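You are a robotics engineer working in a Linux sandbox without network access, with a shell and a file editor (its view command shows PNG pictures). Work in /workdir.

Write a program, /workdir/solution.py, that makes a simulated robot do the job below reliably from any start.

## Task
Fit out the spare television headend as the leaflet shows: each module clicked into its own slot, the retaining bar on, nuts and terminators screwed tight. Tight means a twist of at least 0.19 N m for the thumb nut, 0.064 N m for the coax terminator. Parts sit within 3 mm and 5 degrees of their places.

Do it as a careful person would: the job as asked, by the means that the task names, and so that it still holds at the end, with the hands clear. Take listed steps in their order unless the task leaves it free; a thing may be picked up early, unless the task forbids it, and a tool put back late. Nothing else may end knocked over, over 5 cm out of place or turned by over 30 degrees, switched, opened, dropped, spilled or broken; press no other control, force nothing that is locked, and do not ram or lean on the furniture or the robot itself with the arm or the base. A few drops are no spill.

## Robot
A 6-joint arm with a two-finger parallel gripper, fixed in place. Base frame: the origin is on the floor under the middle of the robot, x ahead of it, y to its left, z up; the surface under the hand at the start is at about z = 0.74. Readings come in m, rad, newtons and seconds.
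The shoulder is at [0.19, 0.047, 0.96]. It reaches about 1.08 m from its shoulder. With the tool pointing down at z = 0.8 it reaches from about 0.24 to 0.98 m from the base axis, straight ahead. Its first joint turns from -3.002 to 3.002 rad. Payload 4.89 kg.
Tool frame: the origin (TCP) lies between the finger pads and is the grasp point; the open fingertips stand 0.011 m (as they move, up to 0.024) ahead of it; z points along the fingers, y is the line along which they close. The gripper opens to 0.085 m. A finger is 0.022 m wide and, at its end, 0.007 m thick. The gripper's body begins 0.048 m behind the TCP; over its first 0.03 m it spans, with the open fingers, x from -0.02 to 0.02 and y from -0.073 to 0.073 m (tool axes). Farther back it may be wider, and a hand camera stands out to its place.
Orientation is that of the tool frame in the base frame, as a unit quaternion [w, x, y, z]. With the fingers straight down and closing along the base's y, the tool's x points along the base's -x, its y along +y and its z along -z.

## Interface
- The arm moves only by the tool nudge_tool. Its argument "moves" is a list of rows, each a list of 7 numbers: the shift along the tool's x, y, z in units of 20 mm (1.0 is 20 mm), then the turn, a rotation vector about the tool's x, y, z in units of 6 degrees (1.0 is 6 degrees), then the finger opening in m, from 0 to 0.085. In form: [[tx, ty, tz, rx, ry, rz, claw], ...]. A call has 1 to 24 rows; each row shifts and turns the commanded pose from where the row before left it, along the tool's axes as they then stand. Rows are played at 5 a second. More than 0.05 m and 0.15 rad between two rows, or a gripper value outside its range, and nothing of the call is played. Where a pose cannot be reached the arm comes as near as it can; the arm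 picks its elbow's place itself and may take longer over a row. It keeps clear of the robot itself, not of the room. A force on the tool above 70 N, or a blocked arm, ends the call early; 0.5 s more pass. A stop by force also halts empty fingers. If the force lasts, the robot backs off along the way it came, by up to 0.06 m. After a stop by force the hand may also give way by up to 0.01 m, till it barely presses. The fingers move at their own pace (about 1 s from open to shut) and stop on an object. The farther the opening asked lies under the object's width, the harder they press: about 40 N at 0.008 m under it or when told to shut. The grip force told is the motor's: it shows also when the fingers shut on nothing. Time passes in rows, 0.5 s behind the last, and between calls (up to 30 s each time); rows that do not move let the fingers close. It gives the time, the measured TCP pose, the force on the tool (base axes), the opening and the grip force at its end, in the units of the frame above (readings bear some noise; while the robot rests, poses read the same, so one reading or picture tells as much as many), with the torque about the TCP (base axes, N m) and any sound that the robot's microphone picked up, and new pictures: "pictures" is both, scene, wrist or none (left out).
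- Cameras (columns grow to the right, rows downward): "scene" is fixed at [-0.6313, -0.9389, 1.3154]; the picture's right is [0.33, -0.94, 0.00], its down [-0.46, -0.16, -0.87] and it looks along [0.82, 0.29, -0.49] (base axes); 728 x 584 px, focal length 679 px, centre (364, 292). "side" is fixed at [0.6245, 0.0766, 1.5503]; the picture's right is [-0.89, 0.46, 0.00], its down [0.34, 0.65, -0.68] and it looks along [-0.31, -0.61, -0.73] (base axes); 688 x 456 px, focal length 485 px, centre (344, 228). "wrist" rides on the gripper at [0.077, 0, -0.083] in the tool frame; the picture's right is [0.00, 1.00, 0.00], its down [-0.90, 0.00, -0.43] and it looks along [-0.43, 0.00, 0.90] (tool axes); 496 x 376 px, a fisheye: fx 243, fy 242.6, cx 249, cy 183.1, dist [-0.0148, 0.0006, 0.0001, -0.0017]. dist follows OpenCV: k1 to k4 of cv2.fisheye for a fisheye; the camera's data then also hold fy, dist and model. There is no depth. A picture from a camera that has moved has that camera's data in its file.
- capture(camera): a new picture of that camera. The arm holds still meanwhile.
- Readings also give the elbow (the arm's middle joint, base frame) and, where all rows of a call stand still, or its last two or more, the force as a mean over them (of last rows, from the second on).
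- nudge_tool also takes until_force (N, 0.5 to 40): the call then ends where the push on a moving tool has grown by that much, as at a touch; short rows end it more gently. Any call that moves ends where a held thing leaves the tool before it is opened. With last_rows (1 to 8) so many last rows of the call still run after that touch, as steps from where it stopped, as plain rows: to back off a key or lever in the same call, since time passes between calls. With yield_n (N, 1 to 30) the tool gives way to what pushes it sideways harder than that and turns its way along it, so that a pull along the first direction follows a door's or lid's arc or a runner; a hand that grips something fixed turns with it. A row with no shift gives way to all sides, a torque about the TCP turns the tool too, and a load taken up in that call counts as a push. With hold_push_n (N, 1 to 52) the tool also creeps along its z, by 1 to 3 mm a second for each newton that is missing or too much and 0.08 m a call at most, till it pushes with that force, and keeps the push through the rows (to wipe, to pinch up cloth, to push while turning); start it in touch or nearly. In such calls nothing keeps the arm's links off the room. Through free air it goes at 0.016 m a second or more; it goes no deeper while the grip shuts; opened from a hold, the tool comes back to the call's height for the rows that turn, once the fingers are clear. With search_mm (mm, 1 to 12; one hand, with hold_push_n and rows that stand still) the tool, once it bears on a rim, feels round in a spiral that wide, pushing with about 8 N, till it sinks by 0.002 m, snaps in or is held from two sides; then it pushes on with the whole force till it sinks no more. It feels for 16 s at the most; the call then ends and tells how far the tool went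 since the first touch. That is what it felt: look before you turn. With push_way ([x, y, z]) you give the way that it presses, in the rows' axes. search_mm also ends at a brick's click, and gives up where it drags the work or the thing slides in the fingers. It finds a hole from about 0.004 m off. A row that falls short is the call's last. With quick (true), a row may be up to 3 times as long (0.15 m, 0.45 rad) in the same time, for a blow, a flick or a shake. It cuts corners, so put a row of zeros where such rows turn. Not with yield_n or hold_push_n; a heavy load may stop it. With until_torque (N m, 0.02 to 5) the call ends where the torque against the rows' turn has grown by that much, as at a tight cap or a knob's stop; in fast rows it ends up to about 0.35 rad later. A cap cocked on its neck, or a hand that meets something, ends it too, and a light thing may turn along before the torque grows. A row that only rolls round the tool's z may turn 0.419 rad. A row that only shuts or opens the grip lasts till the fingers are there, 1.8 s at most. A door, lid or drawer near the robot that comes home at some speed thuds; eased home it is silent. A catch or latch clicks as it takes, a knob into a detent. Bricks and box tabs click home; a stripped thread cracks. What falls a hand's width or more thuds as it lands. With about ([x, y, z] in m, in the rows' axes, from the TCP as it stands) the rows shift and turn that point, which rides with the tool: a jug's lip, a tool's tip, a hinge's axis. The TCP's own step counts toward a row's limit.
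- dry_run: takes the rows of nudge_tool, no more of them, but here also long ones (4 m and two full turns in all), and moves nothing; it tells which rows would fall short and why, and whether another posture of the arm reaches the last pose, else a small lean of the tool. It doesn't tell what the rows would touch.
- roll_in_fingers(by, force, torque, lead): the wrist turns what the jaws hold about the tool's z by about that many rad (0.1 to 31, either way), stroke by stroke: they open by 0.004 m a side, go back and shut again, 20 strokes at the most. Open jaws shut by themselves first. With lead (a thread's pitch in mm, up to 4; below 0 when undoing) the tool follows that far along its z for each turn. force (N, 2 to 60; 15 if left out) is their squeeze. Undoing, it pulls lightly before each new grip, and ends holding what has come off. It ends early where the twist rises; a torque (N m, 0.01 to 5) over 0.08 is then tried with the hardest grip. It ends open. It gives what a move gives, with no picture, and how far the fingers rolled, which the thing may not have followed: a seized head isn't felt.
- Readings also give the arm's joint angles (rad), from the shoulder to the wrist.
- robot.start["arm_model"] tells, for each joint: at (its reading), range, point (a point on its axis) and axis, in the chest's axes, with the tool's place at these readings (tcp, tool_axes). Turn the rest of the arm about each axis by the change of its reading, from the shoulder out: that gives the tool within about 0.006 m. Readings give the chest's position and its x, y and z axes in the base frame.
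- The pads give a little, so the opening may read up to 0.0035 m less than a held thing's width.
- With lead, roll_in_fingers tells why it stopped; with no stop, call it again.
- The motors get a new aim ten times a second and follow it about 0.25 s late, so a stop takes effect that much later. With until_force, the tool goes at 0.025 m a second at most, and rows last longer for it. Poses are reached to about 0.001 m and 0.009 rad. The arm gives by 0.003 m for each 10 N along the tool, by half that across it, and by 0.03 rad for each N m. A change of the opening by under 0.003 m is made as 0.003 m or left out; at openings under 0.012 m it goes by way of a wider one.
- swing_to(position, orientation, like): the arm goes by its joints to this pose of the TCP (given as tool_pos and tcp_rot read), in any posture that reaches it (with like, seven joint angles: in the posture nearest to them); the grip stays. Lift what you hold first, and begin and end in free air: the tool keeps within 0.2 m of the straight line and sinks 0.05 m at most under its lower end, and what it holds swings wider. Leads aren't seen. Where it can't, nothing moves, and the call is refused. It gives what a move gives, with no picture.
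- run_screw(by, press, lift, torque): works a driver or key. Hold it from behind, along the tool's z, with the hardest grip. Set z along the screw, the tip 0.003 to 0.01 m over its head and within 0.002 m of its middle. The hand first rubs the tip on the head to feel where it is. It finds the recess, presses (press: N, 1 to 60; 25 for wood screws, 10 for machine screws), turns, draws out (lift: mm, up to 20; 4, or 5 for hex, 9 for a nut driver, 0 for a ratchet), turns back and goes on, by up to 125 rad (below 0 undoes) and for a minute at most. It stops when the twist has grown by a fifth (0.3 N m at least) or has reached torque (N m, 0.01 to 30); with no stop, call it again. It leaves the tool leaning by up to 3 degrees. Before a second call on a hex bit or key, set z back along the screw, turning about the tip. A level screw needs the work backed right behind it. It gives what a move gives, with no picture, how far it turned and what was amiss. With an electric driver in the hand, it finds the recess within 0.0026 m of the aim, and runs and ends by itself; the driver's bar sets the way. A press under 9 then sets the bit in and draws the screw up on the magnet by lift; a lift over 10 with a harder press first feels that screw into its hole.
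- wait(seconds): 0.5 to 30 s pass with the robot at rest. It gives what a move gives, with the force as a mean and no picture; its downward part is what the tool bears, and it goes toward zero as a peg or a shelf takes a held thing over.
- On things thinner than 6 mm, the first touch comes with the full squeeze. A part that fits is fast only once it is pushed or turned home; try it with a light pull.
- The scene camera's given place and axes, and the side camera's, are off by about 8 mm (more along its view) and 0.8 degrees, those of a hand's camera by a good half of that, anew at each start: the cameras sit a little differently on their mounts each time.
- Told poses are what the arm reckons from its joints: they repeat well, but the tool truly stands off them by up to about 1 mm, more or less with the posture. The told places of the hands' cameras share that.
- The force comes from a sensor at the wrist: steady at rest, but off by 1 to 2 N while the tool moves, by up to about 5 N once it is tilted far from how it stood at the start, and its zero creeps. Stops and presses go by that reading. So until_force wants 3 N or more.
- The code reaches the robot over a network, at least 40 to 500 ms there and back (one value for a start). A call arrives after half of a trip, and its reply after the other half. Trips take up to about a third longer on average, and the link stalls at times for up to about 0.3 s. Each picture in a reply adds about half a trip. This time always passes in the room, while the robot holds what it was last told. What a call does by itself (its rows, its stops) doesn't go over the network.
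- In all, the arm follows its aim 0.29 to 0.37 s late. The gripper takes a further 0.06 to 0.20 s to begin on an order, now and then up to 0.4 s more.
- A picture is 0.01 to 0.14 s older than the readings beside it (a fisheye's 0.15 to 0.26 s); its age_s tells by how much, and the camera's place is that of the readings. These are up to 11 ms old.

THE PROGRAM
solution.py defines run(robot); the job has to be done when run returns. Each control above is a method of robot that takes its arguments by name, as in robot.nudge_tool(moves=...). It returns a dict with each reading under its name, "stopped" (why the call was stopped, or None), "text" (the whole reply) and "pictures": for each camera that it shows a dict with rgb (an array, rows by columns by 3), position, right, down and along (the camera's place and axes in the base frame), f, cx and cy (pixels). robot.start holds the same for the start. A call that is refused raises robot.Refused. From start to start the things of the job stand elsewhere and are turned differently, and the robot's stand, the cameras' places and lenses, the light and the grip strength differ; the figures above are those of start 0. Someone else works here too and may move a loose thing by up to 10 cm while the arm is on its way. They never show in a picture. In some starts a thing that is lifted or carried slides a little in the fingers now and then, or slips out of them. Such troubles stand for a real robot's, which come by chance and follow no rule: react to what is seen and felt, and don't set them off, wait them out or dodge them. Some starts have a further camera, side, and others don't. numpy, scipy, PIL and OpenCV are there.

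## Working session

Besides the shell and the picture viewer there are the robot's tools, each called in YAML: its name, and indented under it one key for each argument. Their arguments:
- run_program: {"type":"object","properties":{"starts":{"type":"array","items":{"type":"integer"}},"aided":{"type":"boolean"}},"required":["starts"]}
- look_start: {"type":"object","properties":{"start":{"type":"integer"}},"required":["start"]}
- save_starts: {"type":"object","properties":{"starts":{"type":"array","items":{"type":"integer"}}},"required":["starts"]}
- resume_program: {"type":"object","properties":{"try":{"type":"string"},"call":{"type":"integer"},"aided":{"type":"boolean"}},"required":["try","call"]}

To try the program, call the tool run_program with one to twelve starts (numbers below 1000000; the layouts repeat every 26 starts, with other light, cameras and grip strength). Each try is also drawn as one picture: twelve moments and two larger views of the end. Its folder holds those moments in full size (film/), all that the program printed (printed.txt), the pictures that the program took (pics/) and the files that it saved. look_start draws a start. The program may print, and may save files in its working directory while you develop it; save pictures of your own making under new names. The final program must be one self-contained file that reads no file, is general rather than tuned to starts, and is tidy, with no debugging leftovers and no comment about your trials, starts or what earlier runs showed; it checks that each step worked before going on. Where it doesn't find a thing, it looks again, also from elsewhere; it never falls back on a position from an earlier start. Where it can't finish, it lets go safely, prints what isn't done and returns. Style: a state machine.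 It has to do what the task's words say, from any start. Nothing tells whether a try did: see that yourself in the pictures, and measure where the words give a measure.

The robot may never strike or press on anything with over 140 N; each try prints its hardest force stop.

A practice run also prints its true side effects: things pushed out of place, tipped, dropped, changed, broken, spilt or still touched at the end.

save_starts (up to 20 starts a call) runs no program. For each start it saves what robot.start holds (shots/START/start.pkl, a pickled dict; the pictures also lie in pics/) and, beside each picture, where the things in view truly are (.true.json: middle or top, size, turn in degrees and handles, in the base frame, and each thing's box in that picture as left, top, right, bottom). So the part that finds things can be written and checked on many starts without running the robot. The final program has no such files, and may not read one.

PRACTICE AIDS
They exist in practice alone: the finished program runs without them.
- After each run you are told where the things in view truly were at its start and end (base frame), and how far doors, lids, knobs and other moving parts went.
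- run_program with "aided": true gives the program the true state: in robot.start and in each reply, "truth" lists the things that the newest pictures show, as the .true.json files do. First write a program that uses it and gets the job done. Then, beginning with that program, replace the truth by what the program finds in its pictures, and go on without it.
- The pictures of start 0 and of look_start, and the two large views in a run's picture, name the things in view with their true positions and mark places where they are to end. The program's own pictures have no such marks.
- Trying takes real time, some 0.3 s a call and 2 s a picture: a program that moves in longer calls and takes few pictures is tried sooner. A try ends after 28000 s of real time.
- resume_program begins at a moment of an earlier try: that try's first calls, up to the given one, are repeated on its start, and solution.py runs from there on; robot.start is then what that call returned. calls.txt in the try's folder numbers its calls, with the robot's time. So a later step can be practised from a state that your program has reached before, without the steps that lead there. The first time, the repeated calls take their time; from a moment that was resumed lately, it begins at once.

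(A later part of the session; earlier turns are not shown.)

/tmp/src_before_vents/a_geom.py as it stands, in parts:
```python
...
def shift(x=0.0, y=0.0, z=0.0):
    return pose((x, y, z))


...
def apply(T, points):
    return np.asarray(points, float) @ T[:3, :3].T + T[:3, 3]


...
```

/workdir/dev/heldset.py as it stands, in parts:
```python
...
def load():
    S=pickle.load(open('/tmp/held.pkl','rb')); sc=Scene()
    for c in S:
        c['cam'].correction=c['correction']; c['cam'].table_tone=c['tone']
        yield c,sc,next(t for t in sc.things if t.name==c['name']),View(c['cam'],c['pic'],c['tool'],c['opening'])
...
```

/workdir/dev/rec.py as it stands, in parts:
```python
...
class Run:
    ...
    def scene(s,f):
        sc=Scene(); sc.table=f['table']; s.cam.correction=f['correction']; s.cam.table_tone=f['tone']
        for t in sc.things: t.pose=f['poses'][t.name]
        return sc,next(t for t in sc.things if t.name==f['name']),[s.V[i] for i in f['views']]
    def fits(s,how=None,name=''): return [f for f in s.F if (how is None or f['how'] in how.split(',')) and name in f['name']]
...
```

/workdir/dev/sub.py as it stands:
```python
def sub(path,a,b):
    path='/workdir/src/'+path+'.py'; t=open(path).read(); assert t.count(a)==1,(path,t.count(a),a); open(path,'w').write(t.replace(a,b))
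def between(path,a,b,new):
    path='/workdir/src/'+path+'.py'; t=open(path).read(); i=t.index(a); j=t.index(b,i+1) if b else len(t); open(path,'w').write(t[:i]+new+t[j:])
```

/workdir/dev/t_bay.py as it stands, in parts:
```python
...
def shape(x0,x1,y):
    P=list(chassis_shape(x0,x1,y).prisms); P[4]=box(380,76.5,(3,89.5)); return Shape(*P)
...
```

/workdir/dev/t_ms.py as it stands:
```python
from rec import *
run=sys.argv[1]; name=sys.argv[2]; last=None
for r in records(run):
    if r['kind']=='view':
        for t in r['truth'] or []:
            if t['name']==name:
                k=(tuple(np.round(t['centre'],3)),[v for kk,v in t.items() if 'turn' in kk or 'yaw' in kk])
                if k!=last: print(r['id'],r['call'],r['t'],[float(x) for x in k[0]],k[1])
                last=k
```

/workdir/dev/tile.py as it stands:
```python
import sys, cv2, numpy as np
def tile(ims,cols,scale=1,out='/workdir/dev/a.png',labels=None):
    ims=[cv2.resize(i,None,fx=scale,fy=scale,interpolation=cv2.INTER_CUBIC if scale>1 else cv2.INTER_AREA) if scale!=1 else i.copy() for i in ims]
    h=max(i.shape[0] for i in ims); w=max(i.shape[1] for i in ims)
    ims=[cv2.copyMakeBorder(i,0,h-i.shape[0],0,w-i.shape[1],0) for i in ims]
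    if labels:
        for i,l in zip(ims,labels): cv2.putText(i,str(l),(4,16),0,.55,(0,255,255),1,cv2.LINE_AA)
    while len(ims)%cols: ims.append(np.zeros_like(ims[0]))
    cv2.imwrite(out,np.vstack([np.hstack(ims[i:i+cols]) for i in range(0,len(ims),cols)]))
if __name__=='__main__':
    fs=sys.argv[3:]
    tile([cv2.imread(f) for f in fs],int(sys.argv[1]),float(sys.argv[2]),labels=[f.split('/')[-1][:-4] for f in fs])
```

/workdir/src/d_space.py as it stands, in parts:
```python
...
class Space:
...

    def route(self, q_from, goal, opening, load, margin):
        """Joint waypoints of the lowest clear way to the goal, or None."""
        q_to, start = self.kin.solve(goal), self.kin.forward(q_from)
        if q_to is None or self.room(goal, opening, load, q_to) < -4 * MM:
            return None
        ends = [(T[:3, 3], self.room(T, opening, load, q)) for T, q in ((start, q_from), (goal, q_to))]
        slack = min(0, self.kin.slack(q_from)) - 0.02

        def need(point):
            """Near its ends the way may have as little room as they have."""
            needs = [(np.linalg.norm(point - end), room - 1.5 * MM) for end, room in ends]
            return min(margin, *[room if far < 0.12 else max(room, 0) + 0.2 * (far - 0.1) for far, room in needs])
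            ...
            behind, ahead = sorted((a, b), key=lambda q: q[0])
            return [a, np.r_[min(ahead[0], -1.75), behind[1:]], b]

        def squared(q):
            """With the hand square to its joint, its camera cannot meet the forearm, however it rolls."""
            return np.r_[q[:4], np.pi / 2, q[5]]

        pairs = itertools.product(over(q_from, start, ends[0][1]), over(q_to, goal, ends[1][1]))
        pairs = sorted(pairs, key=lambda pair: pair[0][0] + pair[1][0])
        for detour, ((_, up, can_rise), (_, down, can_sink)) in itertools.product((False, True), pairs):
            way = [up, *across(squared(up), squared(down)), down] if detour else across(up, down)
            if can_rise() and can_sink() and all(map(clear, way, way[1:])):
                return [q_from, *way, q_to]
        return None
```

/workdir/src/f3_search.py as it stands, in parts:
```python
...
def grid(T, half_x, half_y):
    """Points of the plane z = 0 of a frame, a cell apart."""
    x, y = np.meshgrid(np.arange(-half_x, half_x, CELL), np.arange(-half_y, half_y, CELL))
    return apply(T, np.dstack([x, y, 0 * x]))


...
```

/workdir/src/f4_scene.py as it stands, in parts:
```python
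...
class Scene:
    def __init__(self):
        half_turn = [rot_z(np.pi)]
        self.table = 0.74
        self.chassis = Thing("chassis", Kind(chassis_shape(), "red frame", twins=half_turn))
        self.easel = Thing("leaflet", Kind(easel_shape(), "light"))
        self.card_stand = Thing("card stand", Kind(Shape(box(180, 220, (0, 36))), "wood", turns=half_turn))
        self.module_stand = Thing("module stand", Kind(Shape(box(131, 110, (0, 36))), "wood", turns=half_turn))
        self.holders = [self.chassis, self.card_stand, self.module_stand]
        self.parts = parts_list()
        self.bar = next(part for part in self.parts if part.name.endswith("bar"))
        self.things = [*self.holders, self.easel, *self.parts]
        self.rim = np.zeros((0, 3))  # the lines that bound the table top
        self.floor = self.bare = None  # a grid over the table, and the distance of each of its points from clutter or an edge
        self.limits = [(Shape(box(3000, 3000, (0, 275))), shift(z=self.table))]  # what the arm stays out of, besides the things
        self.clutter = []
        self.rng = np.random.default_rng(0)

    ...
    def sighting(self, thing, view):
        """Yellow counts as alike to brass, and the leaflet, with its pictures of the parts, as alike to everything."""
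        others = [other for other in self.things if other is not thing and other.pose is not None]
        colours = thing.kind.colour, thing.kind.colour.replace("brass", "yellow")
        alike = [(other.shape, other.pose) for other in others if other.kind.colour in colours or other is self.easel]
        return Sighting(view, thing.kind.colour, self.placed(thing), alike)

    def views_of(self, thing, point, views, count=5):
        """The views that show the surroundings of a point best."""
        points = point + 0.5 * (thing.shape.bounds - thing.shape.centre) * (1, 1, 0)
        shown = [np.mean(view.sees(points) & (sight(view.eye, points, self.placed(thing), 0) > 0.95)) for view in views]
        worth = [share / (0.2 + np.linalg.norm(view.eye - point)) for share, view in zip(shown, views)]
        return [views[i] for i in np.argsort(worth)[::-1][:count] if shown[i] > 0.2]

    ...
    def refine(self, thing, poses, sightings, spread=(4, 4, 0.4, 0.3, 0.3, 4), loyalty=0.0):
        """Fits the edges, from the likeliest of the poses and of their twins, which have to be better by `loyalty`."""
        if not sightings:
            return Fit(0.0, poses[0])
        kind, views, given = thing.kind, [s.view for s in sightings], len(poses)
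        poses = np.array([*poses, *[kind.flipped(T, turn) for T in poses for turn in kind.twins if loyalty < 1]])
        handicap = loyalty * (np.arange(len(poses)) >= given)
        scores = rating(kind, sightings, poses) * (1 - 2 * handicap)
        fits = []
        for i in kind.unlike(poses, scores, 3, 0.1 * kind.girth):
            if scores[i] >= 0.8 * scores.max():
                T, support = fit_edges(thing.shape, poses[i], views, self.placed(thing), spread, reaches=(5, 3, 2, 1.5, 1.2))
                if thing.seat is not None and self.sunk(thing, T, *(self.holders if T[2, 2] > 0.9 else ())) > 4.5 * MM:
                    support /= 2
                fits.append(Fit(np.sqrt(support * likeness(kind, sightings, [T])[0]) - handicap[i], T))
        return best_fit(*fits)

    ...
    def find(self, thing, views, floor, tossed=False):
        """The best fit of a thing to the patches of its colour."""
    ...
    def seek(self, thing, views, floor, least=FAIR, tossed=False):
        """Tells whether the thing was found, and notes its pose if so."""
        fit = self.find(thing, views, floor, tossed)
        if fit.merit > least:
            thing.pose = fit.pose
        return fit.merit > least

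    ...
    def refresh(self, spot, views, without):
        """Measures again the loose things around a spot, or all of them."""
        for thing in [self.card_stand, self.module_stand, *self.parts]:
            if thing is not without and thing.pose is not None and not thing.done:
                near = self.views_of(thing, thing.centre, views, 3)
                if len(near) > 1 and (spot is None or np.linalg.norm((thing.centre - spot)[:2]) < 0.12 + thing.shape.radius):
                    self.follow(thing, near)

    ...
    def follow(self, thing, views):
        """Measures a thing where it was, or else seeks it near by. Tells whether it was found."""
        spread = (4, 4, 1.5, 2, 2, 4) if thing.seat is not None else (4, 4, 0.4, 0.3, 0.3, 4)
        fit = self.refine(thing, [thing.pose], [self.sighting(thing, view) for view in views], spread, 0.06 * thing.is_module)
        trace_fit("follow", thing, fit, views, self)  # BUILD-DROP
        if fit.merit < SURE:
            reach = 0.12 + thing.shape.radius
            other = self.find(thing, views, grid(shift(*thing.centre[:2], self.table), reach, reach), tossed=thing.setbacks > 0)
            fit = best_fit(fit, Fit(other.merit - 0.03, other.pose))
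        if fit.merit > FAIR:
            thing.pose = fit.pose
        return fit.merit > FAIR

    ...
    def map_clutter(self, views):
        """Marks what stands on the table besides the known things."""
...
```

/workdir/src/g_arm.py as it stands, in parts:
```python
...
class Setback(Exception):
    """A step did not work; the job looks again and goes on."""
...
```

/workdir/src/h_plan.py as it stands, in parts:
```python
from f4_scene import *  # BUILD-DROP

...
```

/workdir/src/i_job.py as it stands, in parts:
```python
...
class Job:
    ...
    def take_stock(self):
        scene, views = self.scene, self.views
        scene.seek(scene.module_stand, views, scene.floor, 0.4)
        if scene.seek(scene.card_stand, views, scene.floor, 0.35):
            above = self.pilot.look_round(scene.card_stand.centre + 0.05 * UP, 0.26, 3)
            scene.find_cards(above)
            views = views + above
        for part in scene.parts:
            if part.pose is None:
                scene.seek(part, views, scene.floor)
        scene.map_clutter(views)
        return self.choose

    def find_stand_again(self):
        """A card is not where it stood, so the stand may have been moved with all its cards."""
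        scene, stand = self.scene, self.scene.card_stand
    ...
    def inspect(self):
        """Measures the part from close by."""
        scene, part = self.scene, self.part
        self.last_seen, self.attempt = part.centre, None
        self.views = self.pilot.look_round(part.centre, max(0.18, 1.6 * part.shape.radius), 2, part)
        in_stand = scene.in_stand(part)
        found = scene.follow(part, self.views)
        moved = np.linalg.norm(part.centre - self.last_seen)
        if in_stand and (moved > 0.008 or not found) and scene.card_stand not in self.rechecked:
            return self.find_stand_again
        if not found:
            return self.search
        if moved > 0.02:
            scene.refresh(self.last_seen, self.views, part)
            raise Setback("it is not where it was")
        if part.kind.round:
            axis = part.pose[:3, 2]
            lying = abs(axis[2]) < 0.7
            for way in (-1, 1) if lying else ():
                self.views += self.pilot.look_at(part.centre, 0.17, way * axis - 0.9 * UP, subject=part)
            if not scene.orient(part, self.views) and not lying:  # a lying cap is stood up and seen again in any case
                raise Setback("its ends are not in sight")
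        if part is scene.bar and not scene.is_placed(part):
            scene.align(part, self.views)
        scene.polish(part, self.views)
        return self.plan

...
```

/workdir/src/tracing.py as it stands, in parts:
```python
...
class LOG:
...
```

```bash
cd /workdir/dev; grep -E "card stand" ../runs/023_start104/notes.txt ../runs/023_start113/notes.txt | cut -c1-130 | head; cat > t_st2.py <<'EOF'
from rec import *
import glob
LOG.on=False
for run in sys.argv[1:]:
    R=Run(run)
    f0=R.fits('find','card stand')[0]; f1=R.fits('follow','card stand')[0]
    tr=[t for v in R.V.values() if v.id<25 for t in v.truth or [] if t['name']=='card stand']
    if not tr: continue
    tc=np.array(tr[0]['centre'])
    sc,t,vs=R.scene(f0); above=[R.V[i] for i in f1['views']]
    c=apply(f0['pose'],t.shape.centre); out=[f"{f0['merit']:.2f}/{np.linalg.norm((c-tc)[:2])*1e3:.0f}"]
    for V in (above,vs+above):
        t.pose=None; fit=sc.find(t,V,grid(shift(c[0],c[1],sc.table),.2,.2))
        out.append('none' if fit.pose is None else f"{fit.merit:.2f}/{np.linalg.norm((apply(fit.pose,t.shape.centre)-tc)[:2])*1e3:.0f}")
    print(run,out,flush=True)
EOF
(OMP_NUM_THREADS=1 python t_st2.py $(cd ../runs; ls -d 023_*) > o1 &  OMP_NUM_THREADS=1 python t_st2.py $(cd ../runs; ls -d 025_*) > o2; wait); cat o1 o2
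```

```text
../runs/023_start104/notes.txt:  find card stand 0.50 at[-383,-36,18] tilt0 cpu20
../runs/023_start104/notes.txt:  follow card stand 0.32 at[-383,-37,18] tilt0 moved 0.4 TRUE[6.8,-26.4,0.5] cpu22
../runs/023_start104/notes.txt:  find card stand 0.48 at[-360,-10,18] tilt0 moved 229.2 TRUE[3.9,8.7,0.4] cpu23
../runs/023_start113/notes.txt:  find card stand 0.49 at[-355,91,18] tilt0 cpu20
../runs/023_start113/notes.txt:  follow card stand 0.38 at[-355,91,18] tilt0 moved 0.6 TRUE[20.2,-18.5,-0.4] cpu23
../runs/023_start113/notes.txt:  find card stand 0.58 at[-335,110,18] tilt0 moved 219.6 TRUE[0.7,1.5,-0.5] cpu23
023_start102 ['0.58/0', '0.50/1', '0.51/1']
023_start103 ['0.52/0', '0.46/8', '0.36/17']
023_start104 ['0.50/27', '0.44/14', '0.54/1']
023_start105 ['0.57/2', '0.40/20', '0.53/2']
023_start106 ['0.52/1', '0.53/1', '0.38/10']
023_start107 ['0.54/1', '0.54/8', '0.53/2']
023_start108 ['0.56/2', '0.55/1', '0.51/1']
023_start109 ['0.52/0', '0.51/9', '0.49/9']
023_start110 ['0.51/2', '0.46/8', '0.51/2']
023_start111 ['0.52/2', '0.51/2', '0.41/13']
023_start112 ['0.56/2', '0.43/39', '0.56/2']
023_start113 ['0.49/27', '0.59/2', '0.58/2']
025_start114 ['0.53/1', '0.54/1', '0.53/1']
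025_start115 ['0.45/2', '0.50/9', '0.49/1']
025_start116 ['0.56/1', '0.53/1', '0.53/1']
025_start117 ['0.55/1', '0.54/1', '0.50/9']
025_start118 ['0.52/1', '0.47/9', '0.52/1']
025_start119 ['0.57/1', '0.37/20', '0.51/9']
025_start120 ['0.60/1', '0.49/8', '0.53/1']
025_start121 ['0.47/2', '0.48/2', '0.46/11']
025_start122 ['0.56/2', '0.52/2', '0.46/7']
025_start123 ['0.55/1', '0.51/8', '0.54/1']
025_start124 ['0.62/1', '0.52/8', '0.53/1']
025_start132 ['0.53/1', '0.54/1', '0.46/8']
```

```bash
cd /workdir/dev; python - <<'EOF'
from sub import *
sub('f4_scene','''        spread = (4, 4, 1.5, 2, 2, 4) if thing.seat is not None else (4, 4, 0.4, 0.3, 0.3, 4)
        fit = self.refine(thing, [thing.pose], [self.sighting(thing, view) for view in views], spread, 0.06 * thing.is_module)
''','''        sightings = [self.sighting(thing, view) for view in views]
        if thing in self.holders:  # a pocket's edge may have been taken for the outer one
            fit = self.refine(thing, [thing.pose @ shift(x, y) for x, y in itertools.product((0, -0.012, 0.012), repeat=2)], sightings)
        else:
            fit = self.refine(thing, [thing.pose], sightings, (4, 4, 1.5, 2, 2, 4), 0.06 * thing.is_module)
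''')
sub('f4_scene','self.holders if T[2, 2] > 0.9 else ()','self.holders if T[2, 2] > 0.7 else ()')
sub('i_job','''                scene.seek(part, views, scene.floor)
        scene.map_clutter(views)
''','''                scene.seek(part, views, scene.floor)
        for stand in scene.card_stand, scene.module_stand:
            if stand.pose is not None:
                scene.follow(stand, scene.views_of(stand, stand.centre, views))
        scene.map_clutter(views)
''')
sub('d_space','''    def route(self, q_from, goal, opening, load, margin):
        """Joint waypoints of the lowest clear way to the goal, or None."""
''','''    def route(self, q_from, goal, opening, load, margin):
        """Joint waypoints of the lowest clear way to the goal, or None. A load is raised first, so that it may sag."""
        sag = 0 if load is None else min(0.11, np.ptp(load[:, :3], axis=0).max())
''')
sub('d_space','key=lambda pair: pair[0][0] + pair[1][0])','key=lambda pair: abs(pair[0][0] - sag) + pair[1][0])')
EOF
cat > t_st3.py <<'EOF'
from rec import *
LOG.on=False
for run in sys.argv[1:]:
    R=Run(run); out=[]
    f=R.fits('follow','power')[0]; sc,t,vs=R.scene(f); V=[R.V[i] for i in range(min(f['views']))]
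    for st in sc.card_stand,sc.module_stand:
        tr=[t for v in V for t in v.truth or [] if t['name']==st.name]
        if not tr or st.pose is None: continue
        tc=np.array(tr[0]['centre']); e0=np.linalg.norm((st.centre-tc)[:2])*1e3; t0=time.time()
        sc.follow(st,sc.views_of(st,st.centre,V)); out.append(f'{e0:.0f}>{np.linalg.norm((st.centre-tc)[:2])*1e3:.0f} {time.time()-t0:.0f}s')
    print(run,out,flush=True)
EOF
(OMP_NUM_THREADS=1 python t_st3.py $(cd ../runs; ls -d 023_*) > o1 &  OMP_NUM_THREADS=1 python t_st3.py $(cd ../runs; ls -d 025_*) > o2; wait); cat o1 o2
```

```text
023_start102 ['1>1 1s', '2>2 1s']
023_start103 ['1>1 1s', '1>1 1s']
023_start104 ['27>9 2s', '1>1 1s']
023_start105 ['2>2 1s', '1>1 1s']
023_start106 ['1>0 1s', '1>1 1s']
023_start107 ['1>1 1s', '1>1 1s']
023_start108 ['1>1 1s', '0>0 1s']
023_start109 ['0>0 1s', '0>0 1s']
023_start110 ['2>2 1s', '1>1 1s']
023_start111 ['2>2 1s', '1>1 1s']
023_start112 ['2>2 1s', '1>1 1s']
023_start113 ['2>1 1s', '1>1 1s']
025_start114 ['1>1 1s', '3>2 1s']
025_start115 ['1>1 1s', '1>1 1s']
025_start116 ['1>1 1s', '1>1 1s']
025_start117 ['1>1 1s', '10>2 1s']
025_start118 ['0>0 1s', '1>1 1s']
025_start119 ['1>1 1s', '9>1 1s']
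025_start120 ['1>1 1s', '2>2 1s']
025_start121 ['2>2 1s', '1>1 1s']
025_start122 ['2>2 1s', '1>1 1s']
025_start123 ['1>1 1s', '1>1 1s']
025_start124 ['1>1 1s', '1>1 1s']
025_start132 ['1>1 1s', '1>1 1s']
```

```bash
cd /workdir/dev; python t_ms.py 021_start91 'module stand'; grep -v "^   view" ../runs/021_start91/notes.txt | sed -n '/^> plan power/,/slipped/p' | cut -c1-220 | head -22; ls ../shots | tr '\n' ' '
```

```text
1 1 4.3 [0.172, -0.875, 0.758] [-135.0]
24 42 173.9 [0.204, -0.845, 0.758] [-126.0]
> plan power module t141 w289
  plan cost 1.04 stops 0 grasp 51 w36 lift 0.025 TIGHT
> approach power module t141 w289
   c32 t144.2 n1 p[75.0,-964.0,839.3] d[-0.1,0.1,0.2] r[-1,-1,-1] F[-1.4,0.1,0.9] o0.0542   
   c33 t148.8 n19 p[32.1,-940.5,834.0] d[-0.3,-0.0,0.2] r[-4,0,0] F[0.6,-0.4,1.2] o0.0542   
   c34 t153.3 n19 p[-30.0,-932.6,818.6] d[-0.0,-0.2,0.2] r[-1,-1,-5] F[1.8,0.1,2.4] o0.0542   
  confirm power module 0.55 at[449,65,22] tilt89 moved 1.4 TRUE[-0.4,0.2,0.3] cpu44
  level power module 1.00 at[449,65,23] tilt89 moved 0.0 TRUE[-0.0,0.5,-0.7] cpu45
> grasp power module t153 w303
   c35 t154.6 n1 p[-20.8,-937.8,808.2] d[-0.4,-0.5,0.1] r[-1,-1,-4] F[1.1,0.4,2.6] o0.0542   
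   c36 t158.1 n14 p[8.0,-952.2,777.2] d[-0.4,0.3,0.2] r[0,0,1] F[0.3,1.8,3.8] o0.0542 {'until_force': 6}  
   c37 t159.7 n1 p[7.7,-951.8,777.8] d[-0.7,0.7,0.8] r[-1,-1,-4] F[-0.3,1.0,4.8] o0.0384   
> lift power module t160 w308
   c38 t161.6 n6 p[8.3,-952.2,802.2] d[-0.1,0.3,0.2] r[5,3,0] F[1.9,0.5,-0.2] o0.0372 {'until_force': 15}  
> carry power module t162 w310
   c39 t165.6 n18 p[147.1,-878.2,898.5] d[-89.5,-84.0,-56.6] r[-574,-66,338] F[2.0,-0.5,0.3] o0.0264  stopped in row 13: the held thing left the tool; the commanded pose is now the measured one 
!! power module: it slipped out of the fingers
> plan power module t489 w756
  plan cost 0.23 stops 0 grasp 34 w36 lift 0.025
> approach power module t489 w756
   c102 t492.6 n1 p[119.9,-902.9,856.6] d[0.7,0.2,-0.4] r[0,0,-1] F[-1.7,-0.4,1.6] o0.0542   
   c103 t496.6 n16 p[85.7,-910.3,856.8] d[-0.0,-0.0,-0.2] r[-2,0,2] F[-1.2,0.8,4.0] o0.0542   
0 1 10 103 106 11 12 13 14 15 16 17 18 19 2 20 21 22 23 24 25 3 4 5 6 7 8 9 91 94 95 96 
```

save_starts:
  starts: [91,117]

```text
shots/91: start.pkl, pics/000_scene.true.json, pics/000_wrist.true.json, pics/000_side.true.json
shots/117: start.pkl, pics/000_scene.true.json, pics/000_wrist.true.json, pics/000_side.true.json
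```

```bash
cd /workdir/dev; python - <<'EOF'
from sub import *
sub('i_job','''        if moved > 0.02:
            scene.refresh(self.last_seen, self.views, part)
            raise Setback("it is not where it was")
''','''        if moved > 0.02 or part.failed:
            scene.refresh(self.last_seen, self.views, part)
        if moved > 0.02:
            raise Setback("it is not where it was")
''')
EOF
cd ..; echo '{"91":["power"],"117":["power"]}' > dev/cfg.json; python dev/build.py dev
```

```text
2366 lines
```

run_program:
  starts: [91,117,145,125,126,127,128,129,130,131,133,134]
  aided: true

```text
start 91: the program ran to its end; ended at 533 s after 116 calls; force stops 0; side effects: none; picture: runs/027_start91/film.png
truly, at the start (base frame, m): retaining bar middle [0.224, -0.51, 0.747], turned 55.0 degrees; power module middle [0.061, -0.979, 0.763], turned -7.0 degrees; fan module middle [-0.009, -0.811, 0.758], turned -114.0 degrees; channel card middle [0.595, -0.371, 0.799], turned -123.0 degrees; channel card middle [0.478, -0.35, 0.799], turned -123.0 degrees; channel card middle [0.62, -0.332, 0.799], turned -123.0 degrees; channel card middle [0.552, -0.234, 0.799], turned -123.0 degrees; channel card middle [0.571, -0.41, 0.799], turned -123.0 degrees; channel card middle [0.528, -0.273, 0.799], turned -123.0 degrees; blank filler middle [0.52, -0.638, 0.752], turned 138.0 degrees; thumb nut middle [0.117, -0.755, 0.748], turned -100.0 degrees; thumb nut middle [0.395, -0.69, 0.748], turned 135.0 degrees; coax terminator middle [0.24, -0.962, 0.747], turned -54.0 degrees; coax terminator middle [0.384, -0.85, 0.747], turned 34.0 degrees; headend chassis middle [0.332, -0.615, 0.799], turned -135.0 degrees; card stand middle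 [0.563, -0.323, 0.758], turned -123.0 degrees
truly, at the end (base frame, m): retaining bar middle [0.224, -0.51, 0.747], turned 55.0 degrees; power module middle [-0.032, -0.92, 0.763], turned -3.0 degrees; fan module middle [-0.009, -0.811, 0.758], turned -114.0 degrees; channel card middle [0.595, -0.371, 0.799], turned -123.0 degrees; channel card middle [0.478, -0.35, 0.799], turned -123.0 degrees; channel card middle [0.62, -0.332, 0.799], turned -123.0 degrees; channel card middle [0.552, -0.234, 0.799], turned -123.0 degrees; channel card middle [0.571, -0.41, 0.799], turned -123.0 degrees; channel card middle [0.528, -0.273, 0.799], turned -123.0 degrees; blank filler middle [0.52, -0.638, 0.752], turned 138.0 degrees; thumb nut middle [0.117, -0.755, 0.748], turned -100.0 degrees; thumb nut middle [0.395, -0.69, 0.748], turned 135.0 degrees; coax terminator middle [0.24, -0.962, 0.747], turned -54.0 degrees; coax terminator middle [0.384, -0.85, 0.747], turned 34.0 degrees; module stand middle [0.172, -0.875, 0.758], turned -135.0 degrees
power module: the hand could not get at it
power module: it is not where it was
power module: the hand could not get at it
power module: the hand could not get at it
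power module: it is not where it was
power module: the hand could not get at it
power module: it is not where it was
power module: the hand could not get at it
power module: it is not where it was
power module: the hand could not get at it
power module: it is not where it was
power module: the hand could not get at it
Not done: power module, orange card, blue card, white card, green card, purple card, yellow card, blank filler, fan module, retaining bar, left thumb nut, right thumb nut, front terminator, rear terminator

start 117: the program ran to its end; ended at 243 s after 65 calls; force stops 0; side effects: none; picture: runs/027_start117/film.png
truly, at the start (base frame, m): retaining bar middle [0.224, -0.51, 0.747], turned 55.0 degrees; power module middle [0.061, -0.979, 0.763], turned -7.0 degrees; fan module middle [-0.009, -0.811, 0.758], turned -114.0 degrees; channel card middle [0.595, -0.371, 0.799], turned -123.0 degrees; channel card middle [0.478, -0.35, 0.799], turned -123.0 degrees; channel card middle [0.62, -0.332, 0.799], turned -123.0 degrees; channel card middle [0.552, -0.234, 0.799], turned -123.0 degrees; channel card middle [0.571, -0.41, 0.799], turned -123.0 degrees; channel card middle [0.528, -0.273, 0.799], turned -123.0 degrees; blank filler middle [0.52, -0.638, 0.752], turned 138.0 degrees; thumb nut middle [0.117, -0.755, 0.748], turned -100.0 degrees; thumb nut middle [0.395, -0.69, 0.748], turned 135.0 degrees; coax terminator middle [0.24, -0.962, 0.747], turned -54.0 degrees; coax terminator middle [0.384, -0.85, 0.747], turned 34.0 degrees; card stand middle [0.563, -0.323, 0.758], turned -123.0 degrees
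truly, at the end (base frame, m): retaining bar middle [0.224, -0.51, 0.747], turned 55.0 degrees; power module middle [0.427, -0.518, 0.806], turned -135.0 degrees; fan module middle [-0.009, -0.811, 0.758], turned -114.0 degrees; channel card middle [0.595, -0.371, 0.799], turned -123.0 degrees; channel card middle [0.478, -0.35, 0.799], turned -123.0 degrees; channel card middle [0.62, -0.332, 0.799], turned -123.0 degrees; channel card middle [0.552, -0.234, 0.799], turned -123.0 degrees; channel card middle [0.571, -0.41, 0.799], turned -123.0 degrees; channel card middle [0.528, -0.273, 0.799], turned -123.0 degrees; blank filler middle [0.52, -0.638, 0.752], turned 138.0 degrees; thumb nut middle [0.117, -0.755, 0.748], turned -100.0 degrees; thumb nut middle [0.395, -0.69, 0.748], turned 135.0 degrees; coax terminator middle [0.24, -0.962, 0.747], turned -54.0 degrees; coax terminator middle [0.384, -0.85, 0.747], turned 34.0 degrees; headend chassis middle [0.332, -0.615, 0.799], turned -135.0 degrees; card stand middle [0.563, -0.323, 0.758], turned -123.0 degrees
power module: the fingers did not close on it
power module: it has swung in the fingers
Not done: orange card, blue card, white card, green card, purple card, yellow card, blank filler, fan module, retaining bar, left thumb nut, right thumb nut, front terminator, rear terminator

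start 145: the program ran to its end; ended at 2098 s after 538 calls; force stops 0; side effects: none; picture: runs/027_start145/film.png
truly, at the start (base frame, m): retaining bar middle [0.373, 0.306, 0.747], turned 121.0 degrees; power module middle [0.606, 0.058, 0.763], turned -7.0 degrees; fan module middle [0.892, 0.316, 0.758], turned 116.0 degrees; channel card middle [0.398, 0.695, 0.799], turned -29.0 degrees; channel card middle [0.385, 0.576, 0.799], turned -29.0 degrees; channel card middle [0.358, 0.717, 0.799], turned -29.0 degrees; channel card middle [0.264, 0.644, 0.799], turned -29.0 degrees; channel card middle [0.438, 0.672, 0.799], turned -29.0 degrees; channel card middle [0.304, 0.621, 0.799], turned -29.0 degrees; blank filler middle [0.375, 0.363, 0.76], turned 31.0 degrees; thumb nut middle [0.951, -0.028, 0.748], turned -125.0 degrees; thumb nut middle [0.83, 0.073, 0.748], turned 96.0 degrees; coax terminator middle [0.726, 0.191, 0.747], turned 143.0 degrees; coax terminator middle [0.756, 0.059, 0.747], turned 99.0 degrees; headend chassis middle [0.58, 0.368, 0.799], turned -45.0 degrees
truly, at the end (base frame, m): retaining bar middle [0.531, 0.355, 0.843], turned 135.0 degrees; power module middle [0.482, 0.462, 0.806], turned -45.0 degrees; fan module middle [0.641, 0.303, 0.806], turned -45.0 degrees; channel card middle [0.509, 0.437, 0.805], turned -45.0 degrees; channel card middle [0.527, 0.418, 0.805], turned -45.0 degrees; channel card middle [0.545, 0.4, 0.805], turned -45.0 degrees; channel card middle [0.564, 0.381, 0.805], turned -45.0 degrees; channel card middle [0.582, 0.363, 0.805], turned -45.0 degrees; channel card middle [0.601, 0.345, 0.805], turned -45.0 degrees; blank filler middle [0.619, 0.326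, 0.809], turned -45.0 degrees; thumb nut middle [0.636, 0.249, 0.858], turned -175.0 degrees; thumb nut middle [0.425, 0.46, 0.858], turned 10.0 degrees; coax terminator middle [0.686, 0.239, 0.845], turned -180.0 degrees; coax terminator middle [0.715, 0.269, 0.845], turned 145.0 degrees; headend chassis middle [0.58, 0.368, 0.799], turned -45.0 degrees; module stand middle [0.84, 0.207, 0.758], turned -45.0 degrees
rear terminator: it slipped out of the fingers
rear terminator: it slipped out of the fingers
The headend is fitted out.

start 125: the program ran to its end; ended at 1753 s after 432 calls; force stops 0; side effects: none; picture: runs/027_start125/film.png
truly, at the start (base frame, m): retaining bar middle [0.435, -0.374, 0.747], turned 51.0 degrees; power module middle [0.11, -0.647, 0.763], turned 139.0 degrees; fan module middle [0.198, -0.484, 0.758], turned -146.0 degrees; channel card middle [0.731, -0.436, 0.799], turned -134.0 degrees; channel card middle [0.62, -0.393, 0.799], turned -134.0 degrees; channel card middle [0.763, -0.402, 0.799], turned -134.0 degrees; channel card middle [0.715, -0.293, 0.799], turned -134.0 degrees; channel card middle [0.699, -0.469, 0.799], turned -134.0 degrees; channel card middle [0.683, -0.326, 0.799], turned -134.0 degrees; blank filler middle [0.744, -0.202, 0.752], turned -110.0 degrees; thumb nut middle [0.131, -0.791, 0.748], turned 115.0 degrees; thumb nut middle [0.435, -0.912, 0.748], turned 53.0 degrees; coax terminator middle [0.154, -0.74, 0.747], turned -30.0 degrees; coax terminator middle [0.018, -0.777, 0.747], turned 172.0 degrees; card stand middle [0.708, -0.382, 0.758], turned -134.0 degrees
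truly, at the end (base frame, m): retaining bar middle [0.425, -0.531, 0.843], turned 45.0 degrees; power module middle [0.533, -0.482, 0.806], turned -135.0 degrees; fan module middle [0.374, -0.641, 0.806], turned -135.0 degrees; channel card middle [0.508, -0.509, 0.805], turned -135.0 degrees; channel card middle [0.489, -0.527, 0.805], turned -135.0 degrees; channel card middle [0.471, -0.545, 0.805], turned -135.0 degrees; channel card middle [0.452, -0.564, 0.805], turned -135.0 degrees; channel card middle [0.434, -0.582, 0.805], turned -135.0 degrees; channel card middle [0.416, -0.601, 0.805], turned -135.0 degrees; blank filler middle [0.397, -0.619, 0.809], turned -135.0 degrees; thumb nut middle [0.32, -0.636, 0.858], turned 44.0 degrees; thumb nut middle [0.531, -0.425, 0.858], turned 26.0 degrees; coax terminator middle [0.31, -0.686, 0.845], turned -101.0 degrees; coax terminator middle [0.34, -0.716, 0.845], turned 112.0 degrees; headend chassis middle [0.439, -0.58, 0.799], turned -135.0 degrees; module stand middle [0.278, -0.84, 0.758], turned -135.0 degrees
The headend is fitted out.

start 126: the program ran to its end; ended at 1856 s after 478 calls; force stops 0; side effects: none; picture: runs/027_start126/film.png
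truly, at the start (base frame, m): retaining bar middle [0.21, -0.506, 0.747], turned -136.0 degrees; power module middle [0.388, -0.891, 0.763], turned 48.0 degrees; fan module middle [0.162, -0.963, 0.758], turned -107.0 degrees; channel card middle [0.775, -0.414, 0.799], turned -105.0 degrees; channel card middle [0.657, -0.429, 0.799], turned -105.0 degrees; channel card middle [0.788, -0.37, 0.799], turned -105.0 degrees; channel card middle [0.694, -0.296, 0.799], turned -105.0 degrees; channel card middle [0.763, -0.458, 0.799], turned -105.0 degrees; channel card middle [0.682, -0.34, 0.799], turned -105.0 degrees; blank filler middle [0.521, -0.369, 0.758], turned 93.0 degrees; thumb nut middle [0.188, -0.694, 0.748], turned 28.0 degrees; thumb nut middle [0.457, -0.736, 0.748], turned -115.0 degrees; coax terminator middle [0.08, -0.659, 0.747], turned 44.0 degrees; coax terminator middle [0.172, -0.616, 0.747], turned -174.0 degrees
truly, at the end (base frame, m): retaining bar middle [0.426, -0.531, 0.843], turned -135.0 degrees; power module middle [0.533, -0.482, 0.806], turned -135.0 degrees; fan module middle [0.374, -0.641, 0.806], turned -135.0 degrees; channel card middle [0.508, -0.509, 0.805], turned -135.0 degrees; channel card middle [0.489, -0.527, 0.805], turned -135.0 degrees; channel card middle [0.471, -0.545, 0.805], turned -135.0 degrees; channel card middle [0.452, -0.564, 0.805], turned -135.0 degrees; channel card middle [0.434, -0.582, 0.805], turned -135.0 degrees; channel card middle [0.416, -0.601, 0.805], turned -135.0 degrees; blank filler middle [0.397, -0.619, 0.809], turned -135.0 degrees; thumb nut middle [0.531, -0.425, 0.858], turned -32.0 degrees; thumb nut middle [0.32, -0.636, 0.858], turned 89.0 degrees; coax terminator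 middle [0.34, -0.716, 0.845], turned -69.0 degrees; coax terminator middle [0.31, -0.686, 0.845], turned -30.0 degrees; headend chassis middle [0.439, -0.58, 0.799], turned -135.0 degrees; module stand middle [0.278, -0.84, 0.758], turned -135.0 degrees
power module: it slipped out of the fingers
power module: it has swung in the fingers
retaining bar: it slipped out of the fingers
retaining bar: it is not where it was
front terminator: it slipped out of the fingers
The headend is fitted out.

start 127: the program ran to its end; ended at 2196 s after 549 calls; force stops 0; side effects: none; picture: runs/027_start127/film.png
truly, at the start (base frame, m): retaining bar middle [0.305, -0.628, 0.747], turned -136.0 degrees; power module middle [0.122, -0.803, 0.763], turned -153.0 degrees; fan module middle [0.154, -1.012, 0.758], turned -78.0 degrees; channel card middle [0.744, -0.456, 0.799], turned -120.0 degrees; channel card middle [0.626, -0.441, 0.799], turned -120.0 degrees; channel card middle [0.767, -0.416, 0.799], turned -120.0 degrees; channel card middle [0.694, -0.321, 0.799], turned -120.0 degrees; channel card middle [0.722, -0.496, 0.799], turned -120.0 degrees; channel card middle [0.671, -0.361, 0.799], turned -120.0 degrees; blank filler middle [0.318, -0.536, 0.759], turned 146.0 degrees; thumb nut middle [0.494, -0.862, 0.748], turned 5.0 degrees; thumb nut middle [0.525, -0.726, 0.748], turned 108.0 degrees; coax terminator middle [0.224, -0.633, 0.747], turned 155.0 degrees; coax terminator middle [0.037, -0.86, 0.747], turned -138.0 degrees; headend chassis middle [0.439, -0.65, 0.799], turned -135.0 degrees
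truly, at the end (base frame, m): retaining bar middle [0.426, -0.601, 0.843], turned 45.0 degrees; power module middle [0.533, -0.553, 0.806], turned -135.0 degrees; fan module middle [0.374, -0.712, 0.806], turned -135.0 degrees; channel card middle [0.508, -0.579, 0.805], turned -135.0 degrees; channel card middle [0.489, -0.598, 0.805], turned -135.0 degrees; channel card middle [0.471, -0.616, 0.805], turned -135.0 degrees; channel card middle [0.452, -0.635, 0.805], turned -135.0 degrees; channel card middle [0.434, -0.653, 0.805], turned -135.0 degrees; channel card middle [0.416, -0.671, 0.805], turned -135.0 degrees; blank filler middle [0.397, -0.69, 0.809], turned -135.0 degrees; thumb nut middle [0.531, -0.496, 0.858], turned -23.0 degrees; thumb nut middle [0.32, -0.707, 0.858], turned 34.0 degrees; coax terminator middle [0.31, -0.757, 0.845], turned -102.0 degrees; coax terminator middle [0.34, -0.786, 0.845], turned 139.0 degrees; headend chassis middle [0.439, -0.651, 0.799], turned -135.0 degrees; module stand middle [0.278, -0.91, 0.758], turned -135.0 degrees
blank filler: it did not go into its slot
blank filler: it did not go into its slot
right thumb nut: the fingers did not close on it
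right thumb nut: it is not where it was
The headend is fitted out.

start 128: the program ran to its end; ended at 1914 s after 459 calls; force stops 0; side effects: none; picture: runs/027_start128/film.png
truly, at the start (base frame, m): retaining bar middle [0.451, -0.443, 0.747], turned -133.0 degrees; power module middle [0.138, -0.633, 0.763], turned -180.0 degrees; fan module middle [0.263, -0.982, 0.758], turned 85.0 degrees; channel card middle [0.853, -0.398, 0.799], turned -117.0 degrees; channel card middle [0.734, -0.39, 0.799], turned -117.0 degrees; channel card middle [0.873, -0.357, 0.799], turned -117.0 degrees; channel card middle [0.796, -0.267, 0.799], turned -117.0 degrees; channel card middle [0.832, -0.44, 0.799], turned -117.0 degrees; channel card middle [0.775, -0.308, 0.799], turned -117.0 degrees; blank filler middle [0.858, -0.199, 0.752], turned 118.0 degrees; thumb nut middle [0.262, -0.464, 0.748], turned 2.0 degrees; thumb nut middle [0.223, -0.784, 0.748], turned -101.0 degrees; coax terminator middle [0.252, -0.726, 0.747], turned -167.0 degrees; coax terminator middle [0.501, -0.749, 0.747], turned -12.0 degrees; headend chassis middle [0.509, -0.58, 0.799], turned -135.0 degrees; module stand middle [0.348, -0.84, 0.758], turned -135.0 degrees
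truly, at the end (base frame, m): retaining bar middle [0.496, -0.531, 0.843], turned -135.0 degrees; power module middle [0.604, -0.482, 0.806], turned -135.0 degrees; fan module middle [0.445, -0.641, 0.806], turned -135.0 degrees; channel card middle [0.578, -0.509, 0.805], turned -135.0 degrees; channel card middle [0.56, -0.527, 0.805], turned -135.0 degrees; channel card middle [0.541, -0.545, 0.805], turned -135.0 degrees; channel card middle [0.523, -0.564, 0.805], turned -135.0 degrees; channel card middle [0.504, -0.582, 0.805], turned -135.0 degrees; channel card middle [0.486, -0.6, 0.805], turned -135.0 degrees; blank filler middle [0.468, -0.619, 0.809], turned -135.0 degrees; thumb nut middle [0.602, -0.425, 0.858], turned -44.0 degrees; thumb nut middle [0.39, -0.636, 0.858], turned 178.0 degrees; coax terminator middle [0.38, -0.686, 0.845], turned 111.0 degrees; coax terminator middle [0.41, -0.715, 0.845], turned -138.0 degrees; headend chassis middle [0.509, -0.58, 0.799], turned -135.0 degrees; module stand middle [0.348, -0.84, 0.758], turned -135.0 degrees
The headend is fitted out.

start 129: the program ran to its end; ended at 2260 s after 559 calls; force stops 0; side effects: none; picture: runs/027_start129/film.png
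truly, at the start (base frame, m): retaining bar middle [0.589, -0.376, 0.747], turned 102.0 degrees; power module middle [0.941, -0.312, 0.763], turned 0.0 degrees; fan module middle [0.94, -0.186, 0.758], turned -156.0 degrees; channel card middle [0.874, 0.17, 0.799], turned -113.0 degrees; channel card middle [0.754, 0.17, 0.799], turned -113.0 degrees; channel card middle [0.892, 0.212, 0.799], turned -113.0 degrees; channel card middle [0.808, 0.297, 0.799], turned -113.0 degrees; channel card middle [0.855, 0.127, 0.799], turned -113.0 degrees; channel card middle [0.79, 0.255, 0.799], turned -113.0 degrees; blank filler middle [0.6, -0.014, 0.752], turned -76.0 degrees; thumb nut middle [0.669, -0.138, 0.748], turned 171.0 degrees; thumb nut middle [0.872, -0.597, 0.748], turned 101.0 degrees; coax terminator middle [0.717, -0.505, 0.747], turned 167.0 degrees
truly, at the end (base frame, m): retaining bar middle [0.725, -0.125, 0.843], turned 90.0 degrees; power module middle [0.768, -0.014, 0.806], turned -90.0 degrees; fan module middle [0.768, -0.239, 0.806], turned -90.0 degrees; channel card middle [0.768, -0.051, 0.805], turned -90.0 degrees; channel card middle [0.768, -0.077, 0.805], turned -90.0 degrees; channel card middle [0.768, -0.103, 0.805], turned -90.0 degrees; channel card middle [0.768, -0.129, 0.805], turned -90.0 degrees; channel card middle [0.768, -0.155, 0.805], turned -90.0 degrees; channel card middle [0.768, -0.181, 0.805], turned -90.0 degrees; blank filler middle [0.768, -0.207, 0.809], turned -90.0 degrees; thumb nut middle [0.726, 0.025, 0.858], turned 92.0 degrees; thumb nut middle [0.726, -0.274, 0.858], turned 7.0 degrees; coax terminator middle [0.796, -0.316, 0.845], turned -60.0 degrees; coax terminator middle [0.754, -0.316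, 0.845], turned -79.0 degrees; headend chassis middle [0.77, -0.15, 0.799], turned -90.0 degrees; module stand middle [0.84, -0.447, 0.758], turned -90.0 degrees
power module: it slipped out of the fingers
blank filler: it did not go into its slot
fan module: it slipped out of the fingers
retaining bar: it slipped out of the fingers
The headend is fitted out.

start 130: the program ran to its end; ended at 2162 s after 586 calls; force stops 0; side effects: none; picture: runs/027_start130/film.png
truly, at the start (base frame, m): retaining bar middle [0.315, -0.905, 0.747], turned 55.0 degrees; power module middle [0.368, -0.724, 0.763], turned 132.0 degrees; fan module middle [-0.075, -0.927, 0.758], turned 84.0 degrees; channel card middle [0.62, -0.391, 0.799], turned -120.0 degrees; channel card middle [0.501, -0.377, 0.799], turned -120.0 degrees; channel card middle [0.643, -0.351, 0.799], turned -120.0 degrees; channel card middle [0.57, -0.257, 0.799], turned -120.0 degrees; channel card middle [0.597, -0.431, 0.799], turned -120.0 degrees; channel card middle [0.547, -0.297, 0.799], turned -120.0 degrees; blank filler middle [0.306, -0.443, 0.752], turned 125.0 degrees; thumb nut middle [0.032, -0.697, 0.748], turned -93.0 degrees; thumb nut middle [0.088, -0.821, 0.748], turned 84.0 degrees; coax terminator middle [0.02, -0.869, 0.747], turned -56.0 degrees; coax terminator middle [0.05, -0.611, 0.747], turned -128.0 degrees; headend chassis middle [0.332, -0.615, 0.799], turned -135.0 degrees; module stand middle [0.172, -0.875, 0.758], turned -135.0 degrees
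truly, at the end (base frame, m): retaining bar middle [0.319, -0.566, 0.843], turned 45.0 degrees; power module middle [0.427, -0.518, 0.806], turned -135.0 degrees; fan module middle [0.268, -0.677, 0.806], turned -135.0 degrees; channel card middle [0.401, -0.544, 0.805], turned -135.0 degrees; channel card middle [0.383, -0.562, 0.805], turned -135.0 degrees; channel card middle [0.365, -0.581, 0.805], turned -135.0 degrees; channel card middle [0.346, -0.599, 0.805], turned -135.0 degrees; channel card middle [0.328, -0.618, 0.805], turned -135.0 degrees; channel card middle [0.309, -0.636, 0.805], turned -135.0 degrees; blank filler middle [0.291, -0.654, 0.809], turned -135.0 degrees; thumb nut middle [0.214, -0.672, 0.858], turned -139.0 degrees; thumb nut middle [0.425, -0.46, 0.858], turned 16.0 degrees; coax terminator middle [0.204, -0.721, 0.845], turned 84.0 degrees; coax terminator middle [0.233, -0.751, 0.845], turned 91.0 degrees; headend chassis middle [0.332, -0.615, 0.799], turned -135.0 degrees; module stand middle [0.172, -0.875, 0.758], turned -135.0 degrees
power module: it slipped out of the fingers
fan module: it slipped out of the fingers
fan module: it slipped out of the fingers
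fan module: it slipped out of the fingers
fan module: it slipped out of the fingers
fan module: it slipped out of the fingers
The headend is fitted out.

start 131: the program ran to its end; ended at 1781 s after 464 calls; force stops 0; side effects: none; picture: runs/027_start131/film.png
truly, at the start (base frame, m): retaining bar middle [0.299, -0.403, 0.747], turned 19.0 degrees; power module middle [0.337, -0.849, 0.763], turned 51.0 degrees; fan module middle [0.026, -0.868, 0.758], turned -68.0 degrees; channel card middle [0.606, -0.336, 0.799], turned -130.0 degrees; channel card middle [0.492, -0.3, 0.799], turned -130.0 degrees; channel card middle [0.636, -0.301, 0.799], turned -130.0 degrees; channel card middle [0.582, -0.195, 0.799], turned -130.0 degrees; channel card middle [0.576, -0.371, 0.799], turned -130.0 degrees; channel card middle [0.552, -0.23, 0.799], turned -130.0 degrees; blank filler middle [0.438, -0.206, 0.752], turned 139.0 degrees; thumb nut middle [0.065, -0.706, 0.748], turned -140.0 degrees; thumb nut middle [0.43, -0.703, 0.748], turned 132.0 degrees; coax terminator middle [0.125, -0.763, 0.747], turned -34.0 degrees; coax terminator middle [0.176, -0.58, 0.747], turned -21.0 degrees; headend chassis middle [0.368, -0.58, 0.799], turned -135.0 degrees
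truly, at the end (base frame, m): retaining bar middle [0.355, -0.531, 0.843], turned 45.0 degrees; power module middle [0.462, -0.482, 0.806], turned -135.0 degrees; fan module middle [0.303, -0.641, 0.806], turned -135.0 degrees; channel card middle [0.436, -0.509, 0.805], turned -135.0 degrees; channel card middle [0.418, -0.527, 0.805], turned -135.0 degrees; channel card middle [0.4, -0.545, 0.805], turned -135.0 degrees; channel card middle [0.381, -0.564, 0.805], turned -135.0 degrees; channel card middle [0.363, -0.582, 0.805], turned -135.0 degrees; channel card middle [0.344, -0.6, 0.805], turned -135.0 degrees; blank filler middle [0.326, -0.619, 0.81], turned -135.0 degrees; thumb nut middle [0.46, -0.425, 0.858], turned 171.0 degrees; thumb nut middle [0.249, -0.636, 0.858], turned 68.0 degrees; coax terminator middle [0.269, -0.715, 0.845], turned -167.0 degrees; coax terminator middle [0.239, -0.686, 0.845], turned 86.0 degrees; headend chassis middle [0.368, -0.58, 0.799], turned -135.0 degrees; module stand middle [0.207, -0.84, 0.758], turned -135.0 degrees
power module: it has swung in the fingers
The headend is fitted out.

start 133: the program ran to its end; ended at 1841 s after 484 calls; force stops 0; side effects: none; picture: runs/027_start133/film.png
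truly, at the start (base frame, m): retaining bar middle [0.541, 0.534, 0.747], turned 154.0 degrees; power module middle [0.691, 0.008, 0.763], turned -179.0 degrees; fan module middle [0.555, 0.136, 0.758], turned -57.0 degrees; channel card middle [0.303, 0.777, 0.799], turned -30.0 degrees; channel card middle [0.288, 0.659, 0.799], turned -30.0 degrees; channel card middle [0.263, 0.8, 0.799], turned -30.0 degrees; channel card middle [0.169, 0.727, 0.799], turned -30.0 degrees; channel card middle [0.343, 0.754, 0.799], turned -30.0 degrees; channel card middle [0.209, 0.704, 0.799], turned -30.0 degrees; blank filler middle [0.198, 0.501, 0.752], turned 134.0 degrees; thumb nut middle [0.377, 0.372, 0.748], turned 160.0 degrees; thumb nut middle [0.615, 0.207, 0.748], turned 158.0 degrees; coax terminator middle [0.742, 0.384, 0.747], turned 134.0 degrees; coax terminator middle [0.472, 0.193, 0.747], turned -64.0 degrees; headend chassis middle [0.438, 0.438, 0.799], turned -45.0 degrees; module stand middle [0.698, 0.278, 0.758], turned -45.0 degrees
truly, at the end (base frame, m): retaining bar middle [0.389, 0.425, 0.843], turned 135.0 degrees; power module middle [0.341, 0.533, 0.806], turned -45.0 degrees; fan module middle [0.5, 0.374, 0.806], turned -45.0 degrees; channel card middle [0.367, 0.507, 0.805], turned -45.0 degrees; channel card middle [0.386, 0.489, 0.805], turned -45.0 degrees; channel card middle [0.404, 0.471, 0.805], turned -45.0 degrees; channel card middle [0.422, 0.452, 0.805], turned -45.0 degrees; channel card middle [0.441, 0.434, 0.805], turned -45.0 degrees; channel card middle [0.459, 0.415, 0.805], turned -45.0 degrees; blank filler middle [0.478, 0.397, 0.809], turned -45.0 degrees; thumb nut middle [0.284, 0.531, 0.858], turned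 -127.0 degrees; thumb nut middle [0.495, 0.32, 0.858], turned 78.0 degrees; coax terminator middle [0.574, 0.339, 0.845], turned 73.0 degrees; coax terminator middle [0.544, 0.31, 0.845], turned -137.0 degrees; headend chassis middle [0.438, 0.438, 0.799], turned -45.0 degrees; module stand middle [0.698, 0.278, 0.758], turned -45.0 degrees
fan module: it slipped out of the fingers
retaining bar: it slipped out of the fingers
rear terminator: it slipped out of the fingers
The headend is fitted out.

start 134: the program ran to its end; ended at 1797 s after 460 calls; force stops 0; side effects: none; picture: runs/027_start134/film.png
truly, at the start (base frame, m): retaining bar middle [0.652, -0.579, 0.747], turned 52.0 degrees; power module middle [0.429, -0.89, 0.763], turned -107.0 degrees; fan module middle [0.186, -0.997, 0.758], turned -124.0 degrees; channel card middle [0.652, -0.413, 0.799], turned -137.0 degrees; channel card middle [0.544, -0.363, 0.799], turned -137.0 degrees; channel card middle [0.686, -0.381, 0.799], turned -137.0 degrees; channel card middle [0.645, -0.269, 0.799], turned -137.0 degrees; channel card middle [0.619, -0.444, 0.799], turned -137.0 degrees; channel card middle [0.611, -0.301, 0.799], turned -137.0 degrees; blank filler middle [0.455, -0.321, 0.752], turned 140.0 degrees; thumb nut middle [0.231, -0.49, 0.748], turned -160.0 degrees; thumb nut middle [0.187, -0.813, 0.748], turned -69.0 degrees; coax terminator middle [0.05, -0.828, 0.747], turned 105.0 degrees; coax terminator middle [0.028, -0.875, 0.747], turned -170.0 degrees; headend chassis middle [0.474, -0.615, 0.799], turned -135.0 degrees; card stand middle [0.633, -0.358, 0.758], turned -137.0 degrees
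truly, at the end (base frame, m): retaining bar middle [0.461, -0.566, 0.843], turned 45.0 degrees; power module middle [0.569, -0.517, 0.806], turned -135.0 degrees; fan module middle [0.41, -0.677, 0.806], turned -135.0 degrees; channel card middle [0.543, -0.544, 0.805], turned -135.0 degrees; channel card middle [0.524, -0.562, 0.805], turned -135.0 degrees; channel card middle [0.506, -0.581, 0.805], turned -135.0 degrees; channel card middle [0.487, -0.599, 0.805], turned -135.0 degrees; channel card middle [0.469, -0.618, 0.805], turned -135.0 degrees; channel card middle [0.451, -0.636, 0.805], turned -135.0 degrees; blank filler middle [0.432, -0.654, 0.809], turned -135.0 degrees; thumb nut middle [0.566, -0.46, 0.858], turned 117.0 degrees; thumb nut middle [0.355, -0.672, 0.858], turned -117.0 degrees; coax terminator middle [0.345, -0.721, 0.845], turned -118.0 degrees; coax terminator middle [0.375, -0.751, 0.845], turned 98.0 degrees; headend chassis middle [0.474, -0.615, 0.799], turned -135.0 degrees; module stand middle [0.313, -0.875, 0.758], turned -135.0 degrees
fan module: it is not where it was
The headend is fitted out.
```

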